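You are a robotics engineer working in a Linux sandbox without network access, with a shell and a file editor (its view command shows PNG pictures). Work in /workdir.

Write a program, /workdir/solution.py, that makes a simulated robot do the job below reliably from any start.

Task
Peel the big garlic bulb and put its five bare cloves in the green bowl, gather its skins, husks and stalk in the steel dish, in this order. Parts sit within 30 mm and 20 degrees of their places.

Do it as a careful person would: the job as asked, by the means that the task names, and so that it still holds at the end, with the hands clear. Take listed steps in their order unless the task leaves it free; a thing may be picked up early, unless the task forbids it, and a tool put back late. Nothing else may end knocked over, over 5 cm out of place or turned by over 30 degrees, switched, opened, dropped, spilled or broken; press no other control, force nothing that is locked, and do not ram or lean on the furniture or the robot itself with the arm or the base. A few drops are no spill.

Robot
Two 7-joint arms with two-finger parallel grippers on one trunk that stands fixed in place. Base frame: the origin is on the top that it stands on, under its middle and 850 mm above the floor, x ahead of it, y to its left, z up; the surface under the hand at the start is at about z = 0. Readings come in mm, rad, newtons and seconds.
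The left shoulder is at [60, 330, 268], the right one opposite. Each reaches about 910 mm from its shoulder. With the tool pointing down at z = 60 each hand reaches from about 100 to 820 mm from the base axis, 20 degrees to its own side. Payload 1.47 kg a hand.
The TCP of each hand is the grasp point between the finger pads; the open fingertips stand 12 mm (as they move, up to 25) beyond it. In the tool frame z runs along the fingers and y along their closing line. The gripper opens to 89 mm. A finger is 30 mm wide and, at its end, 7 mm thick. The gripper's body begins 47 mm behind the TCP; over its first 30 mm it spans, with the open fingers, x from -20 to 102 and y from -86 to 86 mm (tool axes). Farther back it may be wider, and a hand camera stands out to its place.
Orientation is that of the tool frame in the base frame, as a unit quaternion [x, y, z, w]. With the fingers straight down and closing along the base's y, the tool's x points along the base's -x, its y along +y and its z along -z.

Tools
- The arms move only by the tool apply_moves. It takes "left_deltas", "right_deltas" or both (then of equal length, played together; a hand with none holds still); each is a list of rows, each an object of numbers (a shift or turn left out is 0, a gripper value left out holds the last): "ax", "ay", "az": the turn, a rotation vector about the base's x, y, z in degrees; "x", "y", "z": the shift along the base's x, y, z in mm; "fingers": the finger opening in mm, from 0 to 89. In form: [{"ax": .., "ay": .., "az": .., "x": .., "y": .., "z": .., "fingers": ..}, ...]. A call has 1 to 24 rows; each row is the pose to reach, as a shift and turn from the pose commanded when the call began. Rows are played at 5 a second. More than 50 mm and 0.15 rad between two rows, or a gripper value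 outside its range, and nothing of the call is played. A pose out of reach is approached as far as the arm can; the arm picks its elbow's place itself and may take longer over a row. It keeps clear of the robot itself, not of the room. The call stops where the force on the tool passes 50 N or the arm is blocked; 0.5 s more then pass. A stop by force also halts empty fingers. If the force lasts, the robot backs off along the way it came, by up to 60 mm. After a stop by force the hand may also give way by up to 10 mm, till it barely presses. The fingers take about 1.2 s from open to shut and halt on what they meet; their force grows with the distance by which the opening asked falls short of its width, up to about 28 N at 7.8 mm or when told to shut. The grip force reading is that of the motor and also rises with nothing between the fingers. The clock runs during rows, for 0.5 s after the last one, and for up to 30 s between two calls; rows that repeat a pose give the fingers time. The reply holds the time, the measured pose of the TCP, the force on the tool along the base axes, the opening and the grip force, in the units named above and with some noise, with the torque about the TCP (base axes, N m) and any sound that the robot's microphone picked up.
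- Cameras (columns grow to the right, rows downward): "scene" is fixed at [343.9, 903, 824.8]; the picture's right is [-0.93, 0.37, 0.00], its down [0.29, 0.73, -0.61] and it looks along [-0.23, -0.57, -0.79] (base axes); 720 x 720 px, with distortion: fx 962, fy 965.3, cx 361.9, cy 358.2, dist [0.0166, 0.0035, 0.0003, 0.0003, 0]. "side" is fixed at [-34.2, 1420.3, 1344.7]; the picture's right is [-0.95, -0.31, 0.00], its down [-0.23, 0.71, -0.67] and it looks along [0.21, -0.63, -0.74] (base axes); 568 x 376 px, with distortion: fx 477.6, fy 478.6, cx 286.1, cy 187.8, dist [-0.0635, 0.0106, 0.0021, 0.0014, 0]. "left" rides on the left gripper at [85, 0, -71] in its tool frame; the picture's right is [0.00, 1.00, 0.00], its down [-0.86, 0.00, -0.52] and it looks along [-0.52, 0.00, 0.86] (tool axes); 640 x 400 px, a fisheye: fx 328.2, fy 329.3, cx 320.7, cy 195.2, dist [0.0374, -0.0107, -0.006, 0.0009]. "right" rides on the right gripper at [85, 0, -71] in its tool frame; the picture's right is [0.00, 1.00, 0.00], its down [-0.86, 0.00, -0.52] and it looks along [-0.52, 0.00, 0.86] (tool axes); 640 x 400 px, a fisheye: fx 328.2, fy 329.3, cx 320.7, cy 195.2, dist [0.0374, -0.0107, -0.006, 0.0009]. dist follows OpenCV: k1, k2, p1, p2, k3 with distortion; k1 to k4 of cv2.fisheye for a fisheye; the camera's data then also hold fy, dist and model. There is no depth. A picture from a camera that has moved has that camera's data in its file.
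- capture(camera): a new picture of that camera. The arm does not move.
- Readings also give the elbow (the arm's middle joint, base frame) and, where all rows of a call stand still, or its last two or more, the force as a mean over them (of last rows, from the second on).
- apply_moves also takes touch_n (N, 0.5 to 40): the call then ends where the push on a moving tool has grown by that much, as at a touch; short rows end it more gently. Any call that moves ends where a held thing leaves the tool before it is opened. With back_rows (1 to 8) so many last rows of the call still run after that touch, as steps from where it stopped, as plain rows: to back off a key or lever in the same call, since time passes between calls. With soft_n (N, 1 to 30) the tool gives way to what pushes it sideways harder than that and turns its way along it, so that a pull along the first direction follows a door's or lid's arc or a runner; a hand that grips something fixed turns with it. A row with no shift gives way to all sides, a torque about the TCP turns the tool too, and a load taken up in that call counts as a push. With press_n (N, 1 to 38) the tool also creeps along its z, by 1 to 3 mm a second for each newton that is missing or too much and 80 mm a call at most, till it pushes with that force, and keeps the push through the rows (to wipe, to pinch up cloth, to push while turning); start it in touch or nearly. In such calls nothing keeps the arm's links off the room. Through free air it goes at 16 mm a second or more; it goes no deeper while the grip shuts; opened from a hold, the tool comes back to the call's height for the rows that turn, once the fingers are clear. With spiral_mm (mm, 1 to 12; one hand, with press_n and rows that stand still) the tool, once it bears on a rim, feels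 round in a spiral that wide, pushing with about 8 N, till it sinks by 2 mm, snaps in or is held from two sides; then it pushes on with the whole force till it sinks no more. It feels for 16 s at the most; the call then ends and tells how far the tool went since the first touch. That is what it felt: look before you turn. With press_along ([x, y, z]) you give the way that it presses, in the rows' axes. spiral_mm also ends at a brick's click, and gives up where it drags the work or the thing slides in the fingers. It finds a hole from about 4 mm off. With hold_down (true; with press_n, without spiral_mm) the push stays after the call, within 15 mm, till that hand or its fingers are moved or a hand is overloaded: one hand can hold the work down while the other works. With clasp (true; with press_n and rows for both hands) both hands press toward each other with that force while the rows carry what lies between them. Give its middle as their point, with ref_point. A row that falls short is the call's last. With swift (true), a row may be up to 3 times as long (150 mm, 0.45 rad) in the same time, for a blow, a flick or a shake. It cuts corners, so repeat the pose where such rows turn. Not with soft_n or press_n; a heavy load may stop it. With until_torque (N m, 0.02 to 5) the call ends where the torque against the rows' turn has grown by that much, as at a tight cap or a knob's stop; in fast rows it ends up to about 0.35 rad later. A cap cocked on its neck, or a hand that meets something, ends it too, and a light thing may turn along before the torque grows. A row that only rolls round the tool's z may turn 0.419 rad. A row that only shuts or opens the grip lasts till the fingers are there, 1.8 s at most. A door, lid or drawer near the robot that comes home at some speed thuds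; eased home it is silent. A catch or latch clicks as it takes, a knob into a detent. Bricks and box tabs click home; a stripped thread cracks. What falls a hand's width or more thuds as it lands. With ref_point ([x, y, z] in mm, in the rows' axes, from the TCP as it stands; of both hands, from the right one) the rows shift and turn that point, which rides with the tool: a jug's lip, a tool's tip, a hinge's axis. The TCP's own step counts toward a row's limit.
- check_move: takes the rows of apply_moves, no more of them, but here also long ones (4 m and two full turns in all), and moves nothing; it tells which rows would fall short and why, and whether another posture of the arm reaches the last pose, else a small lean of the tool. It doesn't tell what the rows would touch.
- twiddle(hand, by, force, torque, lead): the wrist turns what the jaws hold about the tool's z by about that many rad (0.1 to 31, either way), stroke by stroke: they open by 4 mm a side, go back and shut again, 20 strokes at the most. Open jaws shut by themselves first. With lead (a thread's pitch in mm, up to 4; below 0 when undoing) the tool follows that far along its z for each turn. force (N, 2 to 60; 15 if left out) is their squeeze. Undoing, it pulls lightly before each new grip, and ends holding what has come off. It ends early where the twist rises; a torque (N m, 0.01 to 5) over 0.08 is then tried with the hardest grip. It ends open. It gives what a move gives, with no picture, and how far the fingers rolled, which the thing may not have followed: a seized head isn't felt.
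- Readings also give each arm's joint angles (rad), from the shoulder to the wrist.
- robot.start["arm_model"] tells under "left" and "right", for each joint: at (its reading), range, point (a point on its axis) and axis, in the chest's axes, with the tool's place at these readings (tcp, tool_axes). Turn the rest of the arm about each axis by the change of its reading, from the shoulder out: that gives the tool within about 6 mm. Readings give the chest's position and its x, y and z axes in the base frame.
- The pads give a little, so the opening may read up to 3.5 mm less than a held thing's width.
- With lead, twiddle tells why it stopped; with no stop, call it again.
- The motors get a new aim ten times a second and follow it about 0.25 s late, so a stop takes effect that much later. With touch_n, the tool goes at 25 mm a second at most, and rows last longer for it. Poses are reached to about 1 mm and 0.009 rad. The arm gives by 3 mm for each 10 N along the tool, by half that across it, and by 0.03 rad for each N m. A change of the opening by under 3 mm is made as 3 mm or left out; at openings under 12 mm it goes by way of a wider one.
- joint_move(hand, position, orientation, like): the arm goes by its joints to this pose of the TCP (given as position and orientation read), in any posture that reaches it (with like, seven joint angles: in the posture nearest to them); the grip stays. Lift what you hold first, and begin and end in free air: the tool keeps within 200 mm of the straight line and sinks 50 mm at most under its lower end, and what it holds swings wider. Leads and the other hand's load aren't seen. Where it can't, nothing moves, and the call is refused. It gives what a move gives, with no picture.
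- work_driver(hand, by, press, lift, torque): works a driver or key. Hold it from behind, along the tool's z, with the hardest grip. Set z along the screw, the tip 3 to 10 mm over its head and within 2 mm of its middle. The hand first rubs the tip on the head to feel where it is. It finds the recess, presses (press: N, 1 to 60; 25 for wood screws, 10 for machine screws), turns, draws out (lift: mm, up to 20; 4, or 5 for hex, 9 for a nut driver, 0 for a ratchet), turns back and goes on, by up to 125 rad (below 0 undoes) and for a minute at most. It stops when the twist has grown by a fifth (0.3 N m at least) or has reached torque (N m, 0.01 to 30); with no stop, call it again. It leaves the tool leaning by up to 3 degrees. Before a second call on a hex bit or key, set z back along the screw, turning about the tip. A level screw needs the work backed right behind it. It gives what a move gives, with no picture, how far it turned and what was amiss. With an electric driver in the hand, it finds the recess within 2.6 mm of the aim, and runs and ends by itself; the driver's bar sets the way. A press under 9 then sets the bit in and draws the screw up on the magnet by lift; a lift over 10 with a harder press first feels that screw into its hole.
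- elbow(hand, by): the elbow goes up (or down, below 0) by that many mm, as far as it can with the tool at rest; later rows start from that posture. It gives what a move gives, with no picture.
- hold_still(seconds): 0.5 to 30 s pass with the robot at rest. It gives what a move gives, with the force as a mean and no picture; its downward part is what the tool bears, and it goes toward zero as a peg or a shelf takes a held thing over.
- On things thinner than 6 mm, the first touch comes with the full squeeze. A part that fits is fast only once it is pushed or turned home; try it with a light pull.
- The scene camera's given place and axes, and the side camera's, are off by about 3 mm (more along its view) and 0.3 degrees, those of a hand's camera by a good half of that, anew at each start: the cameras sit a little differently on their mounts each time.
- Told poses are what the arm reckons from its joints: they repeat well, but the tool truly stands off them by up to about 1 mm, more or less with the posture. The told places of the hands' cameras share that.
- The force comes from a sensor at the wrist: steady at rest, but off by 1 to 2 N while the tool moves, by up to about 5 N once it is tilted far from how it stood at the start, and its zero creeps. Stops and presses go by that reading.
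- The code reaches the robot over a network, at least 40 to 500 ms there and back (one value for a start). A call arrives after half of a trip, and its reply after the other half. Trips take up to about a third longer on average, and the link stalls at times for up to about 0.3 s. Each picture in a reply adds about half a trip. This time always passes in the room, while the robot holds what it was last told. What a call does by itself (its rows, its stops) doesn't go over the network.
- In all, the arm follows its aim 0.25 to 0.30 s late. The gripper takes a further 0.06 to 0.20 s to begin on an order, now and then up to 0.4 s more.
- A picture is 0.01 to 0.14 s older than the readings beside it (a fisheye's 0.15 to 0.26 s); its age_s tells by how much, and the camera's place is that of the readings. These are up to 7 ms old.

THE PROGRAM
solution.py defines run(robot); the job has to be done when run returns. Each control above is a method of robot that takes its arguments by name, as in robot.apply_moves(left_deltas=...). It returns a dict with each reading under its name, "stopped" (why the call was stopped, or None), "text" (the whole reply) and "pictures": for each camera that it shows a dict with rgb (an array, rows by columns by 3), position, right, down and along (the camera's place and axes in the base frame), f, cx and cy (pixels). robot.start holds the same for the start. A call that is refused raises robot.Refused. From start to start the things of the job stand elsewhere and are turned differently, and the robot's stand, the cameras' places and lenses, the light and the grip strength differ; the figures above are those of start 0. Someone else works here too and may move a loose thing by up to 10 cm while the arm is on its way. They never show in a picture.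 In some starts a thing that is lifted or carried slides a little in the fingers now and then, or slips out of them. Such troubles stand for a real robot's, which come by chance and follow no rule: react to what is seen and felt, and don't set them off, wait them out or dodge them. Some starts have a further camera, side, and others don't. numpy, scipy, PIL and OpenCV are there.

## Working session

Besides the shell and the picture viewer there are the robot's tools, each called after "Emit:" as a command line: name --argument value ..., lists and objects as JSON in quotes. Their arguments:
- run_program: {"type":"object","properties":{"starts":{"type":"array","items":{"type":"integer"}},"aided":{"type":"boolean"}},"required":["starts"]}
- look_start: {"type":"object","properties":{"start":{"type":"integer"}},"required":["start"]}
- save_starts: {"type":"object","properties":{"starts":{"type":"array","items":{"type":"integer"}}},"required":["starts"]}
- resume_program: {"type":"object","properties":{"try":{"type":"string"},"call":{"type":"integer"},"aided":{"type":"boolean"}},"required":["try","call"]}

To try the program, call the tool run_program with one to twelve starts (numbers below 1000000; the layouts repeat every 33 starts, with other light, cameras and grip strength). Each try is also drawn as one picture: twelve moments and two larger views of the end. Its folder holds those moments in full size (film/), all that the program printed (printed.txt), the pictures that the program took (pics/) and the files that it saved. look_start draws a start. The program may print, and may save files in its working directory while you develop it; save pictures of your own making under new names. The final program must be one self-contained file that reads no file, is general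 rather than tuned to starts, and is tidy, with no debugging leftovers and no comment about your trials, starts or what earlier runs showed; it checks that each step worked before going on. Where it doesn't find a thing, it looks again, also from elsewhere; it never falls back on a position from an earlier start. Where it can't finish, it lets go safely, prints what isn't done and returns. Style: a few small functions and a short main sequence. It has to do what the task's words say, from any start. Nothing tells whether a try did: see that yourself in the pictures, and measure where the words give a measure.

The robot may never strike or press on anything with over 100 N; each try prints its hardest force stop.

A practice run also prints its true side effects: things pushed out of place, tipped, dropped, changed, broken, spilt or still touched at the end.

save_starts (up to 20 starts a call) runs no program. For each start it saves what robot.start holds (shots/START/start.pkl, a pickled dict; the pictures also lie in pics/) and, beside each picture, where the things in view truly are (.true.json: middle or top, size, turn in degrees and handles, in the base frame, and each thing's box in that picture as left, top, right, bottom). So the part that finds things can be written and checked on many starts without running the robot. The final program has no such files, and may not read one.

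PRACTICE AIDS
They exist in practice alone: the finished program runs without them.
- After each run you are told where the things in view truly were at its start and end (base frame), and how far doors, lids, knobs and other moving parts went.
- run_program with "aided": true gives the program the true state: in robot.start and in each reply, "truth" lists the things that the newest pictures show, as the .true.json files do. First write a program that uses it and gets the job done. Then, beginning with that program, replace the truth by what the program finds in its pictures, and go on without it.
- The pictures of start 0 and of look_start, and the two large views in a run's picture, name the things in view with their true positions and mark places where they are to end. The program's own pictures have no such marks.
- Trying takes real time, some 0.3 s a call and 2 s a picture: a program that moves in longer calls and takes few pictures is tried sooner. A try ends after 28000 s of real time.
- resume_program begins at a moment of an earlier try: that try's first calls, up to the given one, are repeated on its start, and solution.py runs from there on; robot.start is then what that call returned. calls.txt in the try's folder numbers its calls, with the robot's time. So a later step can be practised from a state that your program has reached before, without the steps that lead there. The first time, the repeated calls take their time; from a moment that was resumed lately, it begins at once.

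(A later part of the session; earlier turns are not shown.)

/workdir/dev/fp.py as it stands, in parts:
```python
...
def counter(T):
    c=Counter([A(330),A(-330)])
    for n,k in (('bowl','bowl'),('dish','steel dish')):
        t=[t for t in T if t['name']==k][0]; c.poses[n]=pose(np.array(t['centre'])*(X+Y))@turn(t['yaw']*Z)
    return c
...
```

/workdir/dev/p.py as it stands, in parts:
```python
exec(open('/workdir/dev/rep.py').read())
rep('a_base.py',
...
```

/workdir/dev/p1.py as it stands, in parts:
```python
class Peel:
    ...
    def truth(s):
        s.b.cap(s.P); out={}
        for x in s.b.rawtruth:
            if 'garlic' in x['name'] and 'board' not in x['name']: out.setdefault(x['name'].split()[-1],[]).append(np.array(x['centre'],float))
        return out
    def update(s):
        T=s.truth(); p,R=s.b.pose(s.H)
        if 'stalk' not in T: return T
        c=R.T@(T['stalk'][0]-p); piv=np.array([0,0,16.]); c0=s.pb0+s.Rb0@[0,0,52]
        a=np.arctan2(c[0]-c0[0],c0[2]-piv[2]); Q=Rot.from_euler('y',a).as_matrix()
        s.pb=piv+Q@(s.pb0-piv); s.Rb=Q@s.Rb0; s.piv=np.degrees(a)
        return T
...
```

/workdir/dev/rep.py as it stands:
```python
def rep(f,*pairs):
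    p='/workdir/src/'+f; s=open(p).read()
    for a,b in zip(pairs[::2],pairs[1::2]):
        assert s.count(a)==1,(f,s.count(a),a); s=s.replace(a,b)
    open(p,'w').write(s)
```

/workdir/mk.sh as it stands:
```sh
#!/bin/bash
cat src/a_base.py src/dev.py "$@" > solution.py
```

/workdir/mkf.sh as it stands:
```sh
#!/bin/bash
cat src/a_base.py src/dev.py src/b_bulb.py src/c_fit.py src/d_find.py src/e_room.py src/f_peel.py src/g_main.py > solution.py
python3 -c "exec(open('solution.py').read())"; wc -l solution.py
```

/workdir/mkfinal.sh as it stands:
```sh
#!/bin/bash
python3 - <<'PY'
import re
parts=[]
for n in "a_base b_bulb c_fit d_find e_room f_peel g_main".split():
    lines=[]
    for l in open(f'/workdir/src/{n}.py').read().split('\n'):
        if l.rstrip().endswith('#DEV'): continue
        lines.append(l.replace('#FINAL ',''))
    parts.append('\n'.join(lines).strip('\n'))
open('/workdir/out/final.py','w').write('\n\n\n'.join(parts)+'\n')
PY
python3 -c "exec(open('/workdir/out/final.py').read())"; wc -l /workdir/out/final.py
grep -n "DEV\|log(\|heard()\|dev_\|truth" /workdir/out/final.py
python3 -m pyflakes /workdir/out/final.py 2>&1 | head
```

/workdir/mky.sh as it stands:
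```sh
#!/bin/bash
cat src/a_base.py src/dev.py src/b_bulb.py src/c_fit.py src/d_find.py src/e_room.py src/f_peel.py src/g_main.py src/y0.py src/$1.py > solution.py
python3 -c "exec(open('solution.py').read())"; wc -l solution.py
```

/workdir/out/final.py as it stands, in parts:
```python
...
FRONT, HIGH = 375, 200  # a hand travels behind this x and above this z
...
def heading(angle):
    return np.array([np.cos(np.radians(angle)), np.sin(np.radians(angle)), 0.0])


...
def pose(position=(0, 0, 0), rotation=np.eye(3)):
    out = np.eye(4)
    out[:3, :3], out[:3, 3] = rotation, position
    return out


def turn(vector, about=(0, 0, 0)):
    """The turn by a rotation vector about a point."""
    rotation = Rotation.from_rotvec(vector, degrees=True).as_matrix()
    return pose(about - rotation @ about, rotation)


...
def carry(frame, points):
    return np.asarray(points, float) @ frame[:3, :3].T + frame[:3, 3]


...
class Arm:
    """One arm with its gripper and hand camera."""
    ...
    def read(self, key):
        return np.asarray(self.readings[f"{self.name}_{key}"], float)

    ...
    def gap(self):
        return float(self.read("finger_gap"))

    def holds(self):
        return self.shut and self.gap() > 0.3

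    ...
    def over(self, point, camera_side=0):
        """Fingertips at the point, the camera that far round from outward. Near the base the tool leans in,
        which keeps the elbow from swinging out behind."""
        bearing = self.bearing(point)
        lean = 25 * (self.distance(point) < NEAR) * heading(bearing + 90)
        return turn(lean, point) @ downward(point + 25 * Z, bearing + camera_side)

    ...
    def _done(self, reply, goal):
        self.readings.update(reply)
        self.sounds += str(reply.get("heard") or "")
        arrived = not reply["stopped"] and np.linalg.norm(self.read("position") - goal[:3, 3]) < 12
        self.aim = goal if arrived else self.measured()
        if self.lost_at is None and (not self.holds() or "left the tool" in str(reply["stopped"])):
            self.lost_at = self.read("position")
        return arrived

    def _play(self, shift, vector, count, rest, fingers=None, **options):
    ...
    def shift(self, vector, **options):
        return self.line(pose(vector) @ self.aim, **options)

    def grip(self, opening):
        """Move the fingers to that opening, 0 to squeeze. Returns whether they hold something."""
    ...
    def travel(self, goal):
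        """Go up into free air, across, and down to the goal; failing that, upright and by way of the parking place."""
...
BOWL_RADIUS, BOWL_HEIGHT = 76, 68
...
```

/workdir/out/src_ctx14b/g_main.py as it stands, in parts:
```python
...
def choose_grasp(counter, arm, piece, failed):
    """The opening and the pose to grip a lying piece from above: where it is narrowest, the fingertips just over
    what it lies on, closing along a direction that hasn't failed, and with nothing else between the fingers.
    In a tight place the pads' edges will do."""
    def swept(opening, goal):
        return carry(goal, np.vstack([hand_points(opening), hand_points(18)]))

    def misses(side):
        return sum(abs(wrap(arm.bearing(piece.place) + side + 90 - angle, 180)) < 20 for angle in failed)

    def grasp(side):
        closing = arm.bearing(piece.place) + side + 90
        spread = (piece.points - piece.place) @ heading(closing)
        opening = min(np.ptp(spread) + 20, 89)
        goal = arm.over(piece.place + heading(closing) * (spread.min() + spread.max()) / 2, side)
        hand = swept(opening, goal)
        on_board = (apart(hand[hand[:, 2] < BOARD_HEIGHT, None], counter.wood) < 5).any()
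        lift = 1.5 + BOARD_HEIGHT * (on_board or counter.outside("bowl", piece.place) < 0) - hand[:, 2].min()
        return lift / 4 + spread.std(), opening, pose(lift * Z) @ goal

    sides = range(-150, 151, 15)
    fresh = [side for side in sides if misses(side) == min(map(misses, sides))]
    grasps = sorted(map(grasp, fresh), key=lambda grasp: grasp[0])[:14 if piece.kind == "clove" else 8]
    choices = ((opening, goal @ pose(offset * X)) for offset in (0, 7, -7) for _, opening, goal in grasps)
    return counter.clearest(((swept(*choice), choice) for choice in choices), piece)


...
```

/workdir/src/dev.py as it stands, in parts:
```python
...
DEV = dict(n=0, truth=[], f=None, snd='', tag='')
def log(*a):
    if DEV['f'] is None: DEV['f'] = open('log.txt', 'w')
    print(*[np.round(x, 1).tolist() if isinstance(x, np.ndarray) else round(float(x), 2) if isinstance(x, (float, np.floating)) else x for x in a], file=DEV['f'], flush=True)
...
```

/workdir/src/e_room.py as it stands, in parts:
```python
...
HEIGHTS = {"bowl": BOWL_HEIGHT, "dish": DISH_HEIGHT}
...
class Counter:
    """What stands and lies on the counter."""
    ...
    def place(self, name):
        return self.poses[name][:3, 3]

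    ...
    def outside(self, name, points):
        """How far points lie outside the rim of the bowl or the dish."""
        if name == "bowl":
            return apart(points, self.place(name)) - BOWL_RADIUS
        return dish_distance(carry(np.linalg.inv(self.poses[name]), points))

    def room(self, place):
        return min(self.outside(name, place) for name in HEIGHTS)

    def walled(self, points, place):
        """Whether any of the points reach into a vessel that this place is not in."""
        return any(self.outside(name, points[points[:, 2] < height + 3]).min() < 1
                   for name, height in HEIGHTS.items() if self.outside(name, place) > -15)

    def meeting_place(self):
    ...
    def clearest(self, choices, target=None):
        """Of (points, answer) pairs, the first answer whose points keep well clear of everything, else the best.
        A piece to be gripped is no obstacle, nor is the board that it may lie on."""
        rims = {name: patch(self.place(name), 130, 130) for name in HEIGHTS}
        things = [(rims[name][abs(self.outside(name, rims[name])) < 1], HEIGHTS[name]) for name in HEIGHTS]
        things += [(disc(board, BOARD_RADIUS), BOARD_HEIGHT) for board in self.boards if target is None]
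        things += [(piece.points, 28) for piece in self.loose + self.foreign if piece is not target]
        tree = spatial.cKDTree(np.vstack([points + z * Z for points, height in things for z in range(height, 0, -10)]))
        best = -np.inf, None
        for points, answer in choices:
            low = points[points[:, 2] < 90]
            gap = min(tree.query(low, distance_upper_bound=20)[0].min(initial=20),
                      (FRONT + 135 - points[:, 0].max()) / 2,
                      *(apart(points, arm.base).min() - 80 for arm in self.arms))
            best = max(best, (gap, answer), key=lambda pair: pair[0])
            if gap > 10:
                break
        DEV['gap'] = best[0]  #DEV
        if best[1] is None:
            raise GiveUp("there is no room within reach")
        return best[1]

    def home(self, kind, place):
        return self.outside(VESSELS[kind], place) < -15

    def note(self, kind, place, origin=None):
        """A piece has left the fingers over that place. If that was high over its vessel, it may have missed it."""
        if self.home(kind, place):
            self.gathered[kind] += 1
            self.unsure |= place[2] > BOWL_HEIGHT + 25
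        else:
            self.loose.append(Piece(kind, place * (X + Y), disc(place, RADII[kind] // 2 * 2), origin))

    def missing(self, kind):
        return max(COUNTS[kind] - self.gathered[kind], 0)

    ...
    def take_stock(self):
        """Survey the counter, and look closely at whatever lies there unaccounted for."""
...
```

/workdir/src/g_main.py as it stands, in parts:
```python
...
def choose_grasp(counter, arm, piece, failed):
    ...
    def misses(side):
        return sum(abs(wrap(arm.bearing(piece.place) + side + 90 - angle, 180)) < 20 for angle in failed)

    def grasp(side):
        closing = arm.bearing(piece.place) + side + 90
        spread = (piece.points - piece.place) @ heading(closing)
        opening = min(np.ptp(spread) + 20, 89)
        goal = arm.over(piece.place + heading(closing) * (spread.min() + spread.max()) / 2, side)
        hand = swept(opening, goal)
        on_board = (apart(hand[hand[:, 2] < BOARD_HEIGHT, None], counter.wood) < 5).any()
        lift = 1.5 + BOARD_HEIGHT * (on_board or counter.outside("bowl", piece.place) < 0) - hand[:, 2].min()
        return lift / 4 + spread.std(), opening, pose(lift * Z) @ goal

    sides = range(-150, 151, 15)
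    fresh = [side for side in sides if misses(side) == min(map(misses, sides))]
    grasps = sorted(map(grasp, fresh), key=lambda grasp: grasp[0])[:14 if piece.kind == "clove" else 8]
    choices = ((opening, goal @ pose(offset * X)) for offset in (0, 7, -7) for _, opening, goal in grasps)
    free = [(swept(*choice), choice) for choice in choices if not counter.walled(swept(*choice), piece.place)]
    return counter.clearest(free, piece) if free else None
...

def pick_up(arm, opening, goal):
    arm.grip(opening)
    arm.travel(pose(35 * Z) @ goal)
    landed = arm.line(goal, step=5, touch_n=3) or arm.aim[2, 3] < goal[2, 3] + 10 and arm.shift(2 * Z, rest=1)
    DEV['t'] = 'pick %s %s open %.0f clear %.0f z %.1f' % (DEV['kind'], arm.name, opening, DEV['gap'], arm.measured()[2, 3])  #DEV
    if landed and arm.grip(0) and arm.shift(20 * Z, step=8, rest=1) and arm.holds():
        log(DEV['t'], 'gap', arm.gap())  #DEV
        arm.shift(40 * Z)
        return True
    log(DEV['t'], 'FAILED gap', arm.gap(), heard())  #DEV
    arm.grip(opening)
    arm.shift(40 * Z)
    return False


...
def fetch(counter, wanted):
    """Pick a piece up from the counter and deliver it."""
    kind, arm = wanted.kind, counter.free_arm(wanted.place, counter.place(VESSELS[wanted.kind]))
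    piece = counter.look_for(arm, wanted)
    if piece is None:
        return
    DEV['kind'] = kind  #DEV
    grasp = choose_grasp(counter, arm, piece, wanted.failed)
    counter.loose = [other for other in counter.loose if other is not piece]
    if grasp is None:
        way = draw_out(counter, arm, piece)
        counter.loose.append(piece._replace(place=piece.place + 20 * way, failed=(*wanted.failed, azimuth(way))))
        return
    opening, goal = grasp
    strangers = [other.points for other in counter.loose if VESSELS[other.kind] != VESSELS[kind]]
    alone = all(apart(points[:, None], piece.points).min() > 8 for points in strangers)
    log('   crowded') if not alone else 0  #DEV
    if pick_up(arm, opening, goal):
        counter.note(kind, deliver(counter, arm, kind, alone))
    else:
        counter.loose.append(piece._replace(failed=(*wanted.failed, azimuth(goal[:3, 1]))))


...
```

View /workdir/runs/130_start16518/pics/927_left.png

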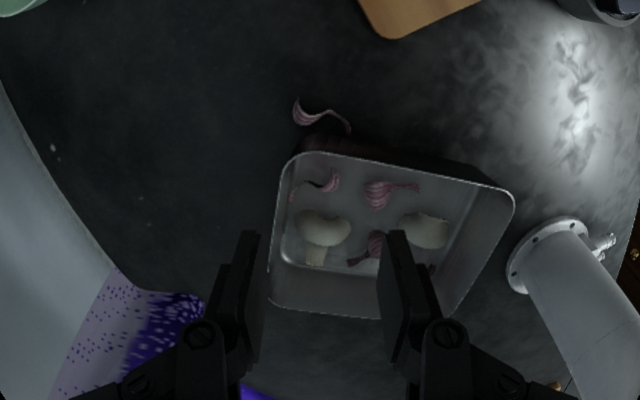

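View /workdir/runs/130_start16518/film/11_1406s.png

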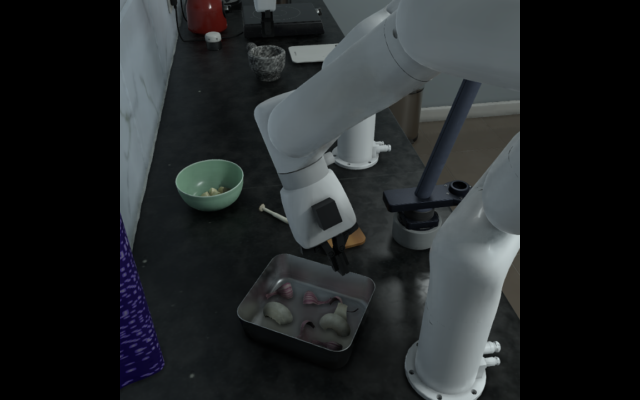

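```bash
cd /workdir && cp -r src out/src_ctx16_draw && cp out/src_ctx15a/g_main.py src/g_main.py && python3 - <<'E'
exec(open('/workdir/dev/rep.py').read())
rep('e_room.py','''    def walled(self, points, place):
        """Whether any of the points reach into a vessel that this place is not in."""
        return any(self.outside(name, points[points[:, 2] < height + 3]).min() < 1
                   for name, height in HEIGHTS.items() if self.outside(name, place) > -15)
''','''    def leeway(self, points, piece):
        """How far points stay out of the vessels that this piece is not in; below 0 if they reach into one."""
        return min(self.outside(name, points[points[:, 2] < height]).min(initial=20)
                   for name, height in HEIGHTS.items() if self.outside(name, piece.place) > -15)
''')
rep('e_room.py','''                      (FRONT + 135 - points[:, 0].max()) / 2,
''','''                      (FRONT + 135 - points[:, 0].max()) / 2, 20 if target is None else self.leeway(points, target),
''')
rep('g_main.py','''    In a tight place the pads' edges will do."""''','''    In a tight place the pads' edges will do; beside a vessel the fingers close along its wall."""''')
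rep('g_main.py','''        return lift / 4 + spread.std(), opening, pose(lift * Z) @ goal

    sides = range(-150, 151, 15)
    fresh = [side for side in sides if misses(side) == min(map(misses, sides))]
    grasps = sorted(map(grasp, fresh), key=lambda grasp: grasp[0])[:14 if piece.kind == "clove" else 8]
    choices = ((opening, goal @ pose(offset * X)) for offset in (0, 7, -7) for _, opening, goal in grasps)
''','''        intrusion = max(-counter.leeway(hand, piece), 0)
        rank = max(intrusion // 6, 1), misses(side)
        return rank, lift / 4 + spread.std() + intrusion, opening, pose(lift * Z) @ goal

    grasps = sorted(map(grasp, range(-150, 151, 15)), key=lambda grasp: grasp[:2])
    grasps = [grasp[2:] for grasp in grasps if grasp[0] == grasps[0][0]][:14 if piece.kind == "clove" else 8]
    edge = np.clip(19 - abs(counter.room(piece.place)), 7, 12)
    choices = ((opening, goal @ pose(offset * X)) for offset in (0, edge, -edge) for opening, goal in grasps)
''')
rep('g_main.py','''def pick_up(arm, opening, goal):
    arm.grip(opening)
    arm.travel(pose(35 * Z) @ goal)
''','''def pick_up(arm, opening, goal, height):
    """Feel down to the pose from that far above it, grip and lift. Returns whether something has come along."""
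    arm.grip(opening)
    arm.travel(pose(height * Z) @ goal)
''')
rep('g_main.py','''    if pick_up(arm, opening, goal):
''','''    if pick_up(arm, opening, goal, 35 if counter.room(piece.place) > 60 else BOWL_HEIGHT + 5):
''')
E
sed -n 1,52p src/g_main.py; cat src/dev.py; grep -n "" runs/130_start16518/calls.txt | sed -n 850,866p
```

```text
# ---------------------------------------------------------------- gathering

DISH_SPOTS = [(-45, 0, 0), (45, 0, 0), (0, -35, 0), (0, 35, 0), (-50, 35, 0), (50, -35, 0), (50, 35, 0), (-10, -10, 0)]


def choose_grasp(counter, arm, piece, failed):
    """The opening and the pose to grip a lying piece from above: where it is narrowest, the fingertips just over
    what it lies on, closing along a direction that hasn't failed, and with nothing else between the fingers.
    In a tight place the pads' edges will do; beside a vessel the fingers close along its wall."""
    def swept(opening, goal):
        return carry(goal, np.vstack([hand_points(opening), hand_points(18)]))

    def misses(side):
        return sum(abs(wrap(arm.bearing(piece.place) + side + 90 - angle, 180)) < 20 for angle in failed)

    def grasp(side):
        closing = arm.bearing(piece.place) + side + 90
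        spread = (piece.points - piece.place) @ heading(closing)
        opening = min(np.ptp(spread) + 20, 89)
        goal = arm.over(piece.place + heading(closing) * (spread.min() + spread.max()) / 2, side)
        hand = swept(opening, goal)
        on_board = (apart(hand[hand[:, 2] < BOARD_HEIGHT, None], counter.wood) < 5).any()
        lift = 1.5 + BOARD_HEIGHT * (on_board or counter.outside("bowl", piece.place) < 0) - hand[:, 2].min()
        intrusion = max(-counter.leeway(hand, piece), 0)
        rank = max(intrusion // 6, 1), misses(side)
        return rank, lift / 4 + spread.std() + intrusion, opening, pose(lift * Z) @ goal

    grasps = sorted(map(grasp, range(-150, 151, 15)), key=lambda grasp: grasp[:2])
    grasps = [grasp[2:] for grasp in grasps if grasp[0] == grasps[0][0]][:14 if piece.kind == "clove" else 8]
    edge = np.clip(19 - abs(counter.room(piece.place)), 7, 12)
    choices = ((opening, goal @ pose(offset * X)) for offset in (0, edge, -edge) for opening, goal in grasps)
    return counter.clearest(((swept(*choice), choice) for choice in choices), piece)


def pick_up(arm, opening, goal, height):
    """Feel down to the pose from that far above it, grip and lift. Returns whether something has come along."""
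    arm.grip(opening)
    arm.travel(pose(height * Z) @ goal)
    landed = arm.line(goal, step=5, touch_n=3) or arm.aim[2, 3] < goal[2, 3] + 10 and arm.shift(2 * Z, rest=1)
    DEV['t'] = 'pick %s %s open %.0f clear %.0f z %.1f' % (DEV['kind'], arm.name, opening, DEV['gap'], arm.measured()[2, 3])  #DEV
    if landed and arm.grip(0) and arm.shift(20 * Z, step=8, rest=1) and arm.holds():
        log(DEV['t'], 'gap', arm.gap())  #DEV
        arm.shift(40 * Z)
        return True
    log(DEV['t'], 'FAILED gap', arm.gap(), heard())  #DEV
    arm.grip(opening)
    arm.shift(40 * Z)
    return False


def release(arm, goal):
    """Let the held piece down to that pose and go up again. Returns where it left the fingers, or None if it clings."""


# dev helpers
import os, pickle
DEV = dict(n=0, truth=[], f=None, snd='', tag='')
def log(*a):
    if DEV['f'] is None: DEV['f'] = open('log.txt', 'w')
    print(*[np.round(x, 1).tolist() if isinstance(x, np.ndarray) else round(float(x), 2) if isinstance(x, (float, np.floating)) else x for x in a], file=DEV['f'], flush=True)
def dev_reply(arm, r, goal):
    z = [(k, v) for k, v in r.items() if ('sound' in k or 'heard' in k) and v]
    if z: DEV['snd'] += '<%s>' % z[0][1]; DEV['key'] = z[0][0]
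    if r['stopped'] and 'changed by as much' not in r['stopped']: log('  STOP', arm.name, r['clock'], r['stopped'][:90])
    e = np.linalg.norm(arm.measured()[:3, 3] - goal[:3, 3])
    if e > 6 and not r['stopped']: log('  SHORT', arm.name, r['clock'], e, goal[:3, 3], arm.read('joint angles'))
    q = arm.read('joint angles'); odd = abs(q[2]) > 0.9 or q[5] < 0.2 or abs(q[6]) > 3.02
    if odd and not DEV.get('odd' + arm.name): log('  ODD', arm.name, r['clock'], q, goal[:3, 3], goal[:3, 2])
    DEV['odd' + arm.name] = odd
    DEV['elbow'] = min(DEV.get('elbow', (99,)), (round(arm.read('elbow')[0]), np.round(goal[:3, 3]).tolist(), np.round(goal[:3, 2], 1).tolist()))
def heard():
    s, DEV['snd'] = DEV['snd'], ''
    return s
def dev_look(arm, r):
    DEV['n'] += 1; DEV['truth'] = r.get('truth', [])
    os.makedirs('v', exist_ok=True)
    pickle.dump(dict(pic=r['pictures'][arm.name], truth=DEV['truth'], arm=arm.name, tag=DEV['tag'], extra=DEV.get('extra'), off=arm.camera_offset.copy(),
                     read={k: v for k, v in arm.readings.items() if k.startswith(('left_', 'right_', 'clock'))}), open('v/%03d.pkl' % DEV['n'], 'wb'))
def truth(name, T=None):
    return [t for t in (DEV['truth'] if T is None else T) if t['name'].endswith(name)]

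def dev_found(name, found, last):
    t = truth({'bulb': 'big garlic stalk', 'bowl': 'bowl', 'dish': 'steel dish'}[name])
    if found is None or np.linalg.norm((found[:3, 3] - last)[:2]) > 10 or (t and np.linalg.norm(found[:2, 3] - t[0]['centre'][:2]) > 5):
        log('   locate', name, None if found is None else found[:2, 3], DEV['score'], 'last', last[:2], 'true', t and t[0]['centre'][:2])
def dev_bulb(T):
    t = truth('big garlic stalk')
    log('bulb', T[:2, 3], azimuth(T[:3, 0]), 'true', t and (t[0]['centre'], t[0]['yaw']))
def dev_pieces(wanted, seen):
    o = []
    for p in seen:
        T = [t for t in DEV['truth'] if 'garlic' in t['name'] and 'board' not in t['name']]
        t = min(T, key=lambda t: np.linalg.norm(t['centre'][:2] - p.place[:2])) if T else None
        e = np.linalg.norm(t['centre'][:2] - p.place[:2]) if t else 0
        if np.linalg.norm(p.place - wanted.place) < 30 or (t and (e > 14 or not t['name'].endswith(p.kind))):
            o.append('%s %s %s%s' % (p.kind, np.round(p.place - wanted.place)[:2].astype(int).tolist(), DEV['feats'][tuple(p.place)][:3], '' if not t else ' (%s %.0f)' % (t['name'][-5:], e)))
    log('  look', DEV['n'], wanted.kind, np.round(wanted.place[:2]), '; '.join(o))


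def dev_state(bulb):
    if not DEV['truth']: return ''
    inv = np.linalg.inv(pose(bulb.mismatch) @ bulb.holder.measured() @ bulb.hold); n = dict(skin=0, husk=0, clove=0)
    for k in n:
        n[k] = sum(t['centre'][2] > 50 and 'big' in t['name'] or t['centre'][2] > 50 and k == 'husk' for t in truth(k))
    return 'up s%(skin)d h%(husk)d c%(clove)d' % n
850:850 1326.3 s apply_moves
851:851 1328.3 s joint_move
852:852 1328.4 s capture
853:853 1331.6 s joint_move
854:854 1331.7 s capture
855:855 1333.8 s apply_moves
856:856 1336.4 s joint_move
857:857 1337.8 s apply_moves
858:858 1340.2 s apply_moves
859:859 1341.5 s apply_moves
860:860 1342.3 s joint_move
861:861 1343.3 s apply_moves
862:862 1348.1 s joint_move
863:863 1348.2 s capture
864:864 1351.4 s joint_move
865:865 1351.5 s capture
866:866 1353.1 s apply_moves
```

```bash
cd /workdir && cat > src/y21.py <<'E'


def run(robot):
    global deliver
    readings = dict(robot.start); counter = Counter([Arm(robot, n, readings) for n in ("left", "right")])
    counter.arms[0].shift(100 * Z)
    counter.poses = dict(bowl=pose([431, -194, 0]), dish=pose([262, 191, 0]) @ turn(-31 * Z), bulb=pose([171, -33, 0]))
    counter.boards = [counter.place('bulb')]
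    counter.gathered.update(clove=5, skin=2, husk=4)
    counter.note('husk', np.array([280., 73, 0]))
    D = counter.poses['dish']
    places = [carry(D, p) for p in ((112, 0, 0), (30, -97, 0), (-10, 98, 0), (113, 40, 0), (60, -96, 0))]
    places += [counter.place('bowl') + r * heading(a) for r, a in ((90, 120), (86, 170), (84, 100))]
    real = deliver
    def drop(counter, arm, kind, alone):
        if not places: return real(counter, arm, kind, alone)
        p = places.pop(0)
        arm.travel(arm.over(p + 85 * Z)); arm.grip(arm.gap() + 14); arm.shift(0 * Z, rest=4); arm.shift(40 * Z)
        log('DROPPED at', p[:2])
        return p
    deliver = drop
    for _ in range(30):
        if not counter.missing('husk'): break
        arm = counter.arms[0]
        hs = [p for p in counter.loose if p.kind == 'husk' and not counter.home('husk', p.place)]
        if not hs:
            log('none loose'); counter.take_stock()
            hs = [p for p in counter.loose if p.kind == 'husk' and not counter.home('husk', p.place)]
            if not hs:
                if counter.gathered['husk'] < 5: log('LOST', [(t['centre'], round(counter.room(np.array(t['centre'])))) for t in truth('husk')])
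                break
        fetch(counter, hs[0])
        log('    T', [(t['name'][-4:], t['centre'][:2], t['yaw'], round(counter.room(np.array(t['centre'])))) for t in DEV['truth'] if t['name'][-4:] in ('dish', 'bowl') or t['name'][-4:] == 'husk' and counter.outside('dish', np.array(t['centre'])) > -5])
E
./mky.sh y21
```

```text
1548 solution.py
```

Emit:
resume_program --try "128_start16518" --call 858 --aided true

```text
start 16518: the program ran to its end; ended at 1777 s after 265 calls; force stops 0; side effects: none; picture: runs/131_start16518/film.png
truly, at the start (base frame, mm): bowl middle [431.0, -194.0, 34.0], turned -60.0 degrees; big garlic clove middle [175.0, -17.0, 26.0], turned -79.0 degrees; big garlic clove middle [155.0, -23.0, 26.0], turned -79.0 degrees; big garlic clove middle [160.0, -47.0, 26.0], turned -79.0 degrees; steel dish middle [262.0, 194.0, 30.0], turned -30.0 degrees; purple garlic husk middle [181.0, -47.0, 38.0], turned -79.0 degrees; purple garlic husk middle [187.0, -30.0, 38.0], turned -79.0 degrees; purple garlic husk middle [175.0, -16.0, 38.0], turned -79.0 degrees; purple garlic husk middle [154.0, -23.0, 38.0], turned -79.0 degrees; purple garlic husk middle [159.0, -48.0, 38.0], turned -79.0 degrees; big garlic skin middle [174.0, -48.0, 32.0], turned -79.0 degrees; big garlic skin middle [168.0, -17.0, 32.0], turned -79.0 degrees; big garlic stalk middle [171.0, -33.0, 52.0], turned -79.0 degrees; little garlic board middle [171.0, -33.0, 4.0], turned -79.0 degrees
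truly, at the end (base frame, mm): bowl middle [433.0, -194.0, 34.0], turned -63.0 degrees; big garlic clove middle [448.0, -199.0, 10.0], turned -30.0 degrees; big garlic clove middle [432.0, -213.0, 13.0], turned 7.0 degrees; big garlic clove middle [414.0, -181.0, 15.0], turned 50.0 degrees; big garlic clove middle [424.0, -189.0, 13.0], turned -143.0 degrees; big garlic clove middle [408.0, -211.0, 9.0], turned -42.0 degrees; steel dish middle [263.0, 191.0, 30.0], turned -30.0 degrees; purple garlic husk middle [310.0, 131.0, 15.0], turned 107.0 degrees; purple garlic husk middle [282.0, 220.0, 13.0], turned 110.0 degrees; purple garlic husk middle [212.0, 166.0, 9.0], turned -94.0 degrees; purple garlic husk middle [242.0, 155.0, 17.0], turned 83.0 degrees; purple garlic husk middle [242.0, 262.0, 16.0], turned 63.0 degrees; big garlic skin middle [321.0, 183.0, 19.0], turned 56.0 degrees; big garlic skin middle [214.0, 208.0, 19.0], turned 54.0 degrees; big garlic stalk middle [291.0, -108.0, 7.0], turned -136.0 degrees; little garlic board middle [171.0, -33.0, 4.0], turned -79.0 degrees
```

```bash
cd /workdir && cp out/final_v1.py solution.py; cat runs/131_start16518/log.txt | cut -c1-220
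```

```text
  look 2 husk [280.0, 73.0] husk [11, -8] [408, 25, 17] ( husk 13)
pick husk left open 50 clear 5 z 26.4 gap 27.7
DROPPED at [358.0, 133.3]
    T [('bowl', [431.0, -194.0], -60.0, -76), ('dish', [262.0, 191.0], -31.0, -85), ('husk', [280.0, 73.0], -137.0, 7)]
  look 6 husk [358.0, 133.0] 
    T [('bowl', [431.0, -194.0], -60.0, -76), ('dish', [264.0, 192.0], -30.0, -83), ('husk', [421.0, 154.0], -33.0, 55)]
  look 8 husk [417.0, 156.0] husk [-6, -4] [812, 45, 21] ( husk 11)
pick husk left open 50 clear 15 z 26.0 gap 30.0
DROPPED at [237.8, 92.4]
    T [('bowl', [431.0, -194.0], -60.0, -76), ('dish', [264.0, 192.0], -30.0, -83), ('husk', [421.0, 154.0], -33.0, 55)]
  look 12 husk [238.0, 92.0] 
    T [('bowl', [431.0, -194.0], -60.0, -76), ('dish', [264.0, 192.0], -30.0, -83), ('husk', [198.0, 57.0], 66.0, 63)]
  look 14 husk [207.0, 52.0] husk [2, 2] [784, 47, 20] ( husk 11)
pick husk left open 68 clear 14 z 26.6 gap 52.4
DROPPED at [303.9, 280.2]
    T [('bowl', [431.0, -194.0], -60.0, -76), ('dish', [264.0, 192.0], -30.0, -83), ('husk', [198.0, 57.0], 66.0, 63)]
  look 16 husk [304.0, 280.0] husk [3, 10] [984, 48, 25] ( husk 13)
  STOP left 1474.7 stopped in row 1 (left hand): the held thing left the tool; the commanded pose is now the 
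pick husk left open 57 clear 10 z 35.8 FAILED gap 0.0 
    T [('bowl', [431.0, -194.0], -60.0, -76), ('dish', [264.0, 192.0], -30.0, -83), ('husk', [319.0, 296.0], 104.0, 34)]
  look 18 husk [307.0, 291.0] husk [-11, 12] [952, 47, 25] ( husk 13)
pick husk left open 64 clear 10 z 37.1 FAILED gap 0.0 
    T [('bowl', [431.0, -194.0], -60.0, -76), ('dish', [264.0, 192.0], -30.0, -83), ('husk', [307.0, 309.0], 109.0, 39)]
  look 20 husk [296.0, 303.0] husk [-4, 2] [952, 46, 24] ( husk 13)
pick husk left open 72 clear 2 z 38.1 FAILED gap 0.0 
    T [('bowl', [431.0, -194.0], -60.0, -76), ('dish', [264.0, 192.0], -30.0, -83), ('husk', [304.0, 311.0], 103.0, 39)]
  look 22 husk [292.0, 305.0] husk [-19, -5] [864, 46, 22] ( husk 12)
  STOP left 1537.4 stopped in row 4 (left hand): the held thing left the tool; the commanded pose is now the 
pick husk left open 56 clear 3 z 36.3 FAILED gap 0.0 
    T [('bowl', [431.0, -194.0], -60.0, -76), ('dish', [264.0, 192.0], -30.0, -83), ('husk', [282.0, 308.0], 122.0, 26)]
  look 26 husk [273.0, 300.0] husk [-11, 9] [416, 49, 14] ( husk 8)
pick husk left open 42 clear -5 z 84.6 FAILED gap 41.0 
    T [('bowl', [431.0, -194.0], -60.0, -76), ('dish', [264.0, 192.0], -30.0, -83), ('husk', [267.0, 315.0], -21.0, 24)]
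  look 28 husk [261.0, 309.0] husk [-1, -2] [352, 36, 10] ( husk 10)
pick husk left open 45 clear 3 z 36.2 gap 3.0
DROPPED at [379.5, 167.1]
    T [('bowl', [431.0, -194.0], -60.0, -76), ('dish', [263.0, 192.0], -30.0, -84), ('husk', [267.0, 315.0], -21.0, 24)]
  look 32 husk [379.0, 167.0] 
    T [('bowl', [431.0, -194.0], -60.0, -76), ('dish', [263.0, 191.0], -30.0, -84), ('husk', [426.0, 134.0], -105.0, 70)]
  look 34 husk [421.0, 145.0] husk [-1, 0] [888, 42, 24] ( husk 12)
pick husk left open 51 clear 12 z 26.5 gap 26.2
DROPPED at [264.0, 77.8]
    T [('bowl', [431.0, -194.0], -60.0, -76), ('dish', [263.0, 191.0], -30.0, -84), ('husk', [426.0, 134.0], -105.0, 70)]
  look 36 husk [264.0, 78.0] husk [-13, -8] [532, 47, 17] ( husk 12)
pick husk left open 72 clear 14 z 26.8 gap 51.7
DROPPED at [386.0, -116.1]
    T [('bowl', [431.0, -194.0], -60.0, -76), ('dish', [263.0, 191.0], -30.0, -84), ('husk', [239.0, 72.0], -115.0, 29)]
  look 38 husk [386.0, -116.0] husk [-11, 16] [956, 48, 23] ( husk 13)
pick husk left open 65 clear 9 z 26.9 gap 29.3
DROPPED at [346.3, -179.1]
    T [('bowl', [431.0, -194.0], -60.0, -76), ('dish', [263.0, 191.0], -30.0, -84), ('husk', [366.0, -109.0], 175.0, 31)]
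  look 40 husk [346.0, -179.0] husk [0, 12] [844, 42, 22] ( husk 11)
pick husk left open 67 clear 4 z 26.7 gap 44.5
  STOP left 1715.2 stopped in row 2 (left hand): the held thing left the tool; the commanded pose is now the 
DROPPED at [416.4, -111.3]
    T [('bowl', [431.0, -194.0], -60.0, -76), ('dish', [263.0, 191.0], -30.0, -84), ('husk', [355.0, -160.0], 9.0, 7)]
  look 44 husk [416.0, -111.0] 
    T [('bowl', [431.0, -194.0], -60.0, -76), ('dish', [263.0, 191.0], -30.0, -84), ('husk', [354.0, -171.0], -17.0, 4)]
  look 46 husk [342.0, -175.0] husk [1, 0] [812, 33, 24] ( husk 11)
pick husk left open 58 clear 5 z 26.5 gap 30.0
   put True 11.92 [208.6, 178.2, 67.6] 1772.6
    T [('bowl', [433.0, -194.0], -63.0, -74), ('dish', [263.0, 191.0], -30.0, -85)]
```

```bash
cd /workdir && python3 - <<'E'
exec(open('/workdir/dev/rep.py').read())
rep('a_base.py','''        if self.lost_at is None and (not self.holds() or "left the tool" in str(reply["stopped"])):
            self.lost_at = self.read("position")
        return arrived
''','''        slipped = "left the tool" in str(reply["stopped"])
        if slipped:
            print(f"At {reply['clock']:.0f} s the {self.name} hand has lost its hold.")
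        if self.lost_at is None and (slipped or not self.holds()):
            self.lost_at = self.read("position")
        return arrived
''')
E
./mkfinal.sh; awk 'length>120' out/final.py; python3 dev/unused.py; diff out/final_v1.py out/final.py; grep -h "left the tool" runs/12[0-8]_*/log.txt 2>/dev/null | wc -l; ls runs/*/log.txt | wc -l
```

```text
1358 /workdir/out/final.py
96:        self.logs = np.log(cv2.GaussianBlur(np.float32(picture["rgb"]), (0, 0), 0.8) + 12)
101:        self.slopes = [cv2.Sobel(np.log(np.exp(self.logs) + 13), -1, dx, 1 - dx) / 8 for dx in (1, 0)]
python3.13: No module named pyflakes
unused ['numpy']
undefined set()
183c183,186
<         if self.lost_at is None and (not self.holds() or "left the tool" in str(reply["stopped"])):
---
>         slipped = "left the tool" in str(reply["stopped"])
>         if slipped:
>             print(f"At {reply['clock']:.0f} s the {self.name} hand has lost its hold.")
>         if self.lost_at is None and (slipped or not self.holds()):
700a704,711
>     def room(self, place):
>         return min(self.outside(name, place) for name in HEIGHTS)
> 
>     def leeway(self, points, piece):
>         """How far points stay out of the vessels that this piece is not in; below 0 if they reach into one."""
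>         return min(self.outside(name, points[points[:, 2] < height]).min(initial=20)
>                    for name, height in HEIGHTS.items() if self.outside(name, piece.place) > -15)
> 
704c715
<         return max(places, key=lambda place: min(self.outside("bowl", place), self.outside("dish", place), 90))
---
>         return max(places, key=lambda place: min(self.room(place), 90))
733c744
<                       (FRONT + 135 - points[:, 0].max()) / 2,
---
>                       (FRONT + 135 - points[:, 0].max()) / 2, 20 if target is None else self.leeway(points, target),
758c769
<         return abs(piece.place[1]) > 505 and min(self.outside(name, piece.place) for name in HEIGHTS) > 80
---
>         return abs(piece.place[1]) > 505 and self.room(piece.place) > 80
1174c1185
<     In a tight place the pads' edges will do."""
---
>     In a tight place the pads' edges will do; beside a vessel the fingers close along its wall."""
1189,1194c1200,1207
<         return lift / 4 + spread.std(), opening, pose(lift * Z) @ goal
< 
<     sides = range(-150, 151, 15)
<     fresh = [side for side in sides if misses(side) == min(map(misses, sides))]
<     grasps = sorted(map(grasp, fresh), key=lambda grasp: grasp[0])[:14 if piece.kind == "clove" else 8]
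<     choices = ((opening, goal @ pose(offset * X)) for offset in (0, 7, -7) for _, opening, goal in grasps)
---
>         intrusion = max(-counter.leeway(hand, piece), 0)
>         rank = max(intrusion // 6, 1), misses(side)
>         return rank, lift / 4 + spread.std() + intrusion, opening, pose(lift * Z) @ goal
> 
>     grasps = sorted(map(grasp, range(-150, 151, 15)), key=lambda grasp: grasp[:2])
>     grasps = [grasp[2:] for grasp in grasps if grasp[0] == grasps[0][0]][:14 if piece.kind == "clove" else 8]
>     edge = np.clip(19 - abs(counter.room(piece.place)), 7, 12)
>     choices = ((opening, goal @ pose(offset * X)) for offset in (0, edge, -edge) for opening, goal in grasps)
1198c1211,1212
< def pick_up(arm, opening, goal):
---
> def pick_up(arm, opening, goal, height):
>     """Feel down to the pose from that far above it, grip and lift. Returns whether something has come along."""
1200c1214
<     arm.travel(pose(35 * Z) @ goal)
---
>     arm.travel(pose(height * Z) @ goal)
1285c1299
<     if pick_up(arm, opening, goal):
---
>     if pick_up(arm, opening, goal, 35 if counter.room(piece.place) > 60 else BOWL_HEIGHT + 5):
16
227
```

```bash
cd /workdir && cp out/final.py out/final_v2.py && cp out/final_v2.py solution.py && rm -rf out/src_ctx16a && cp -r src out/src_ctx16a && md5sum solution.py && df -h /workdir | tail -1
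```

```text
0325de1f3226fa8be6b0ffc91df31fd1  solution.py
/dev/vda        252G   12G   70G  15% /
```

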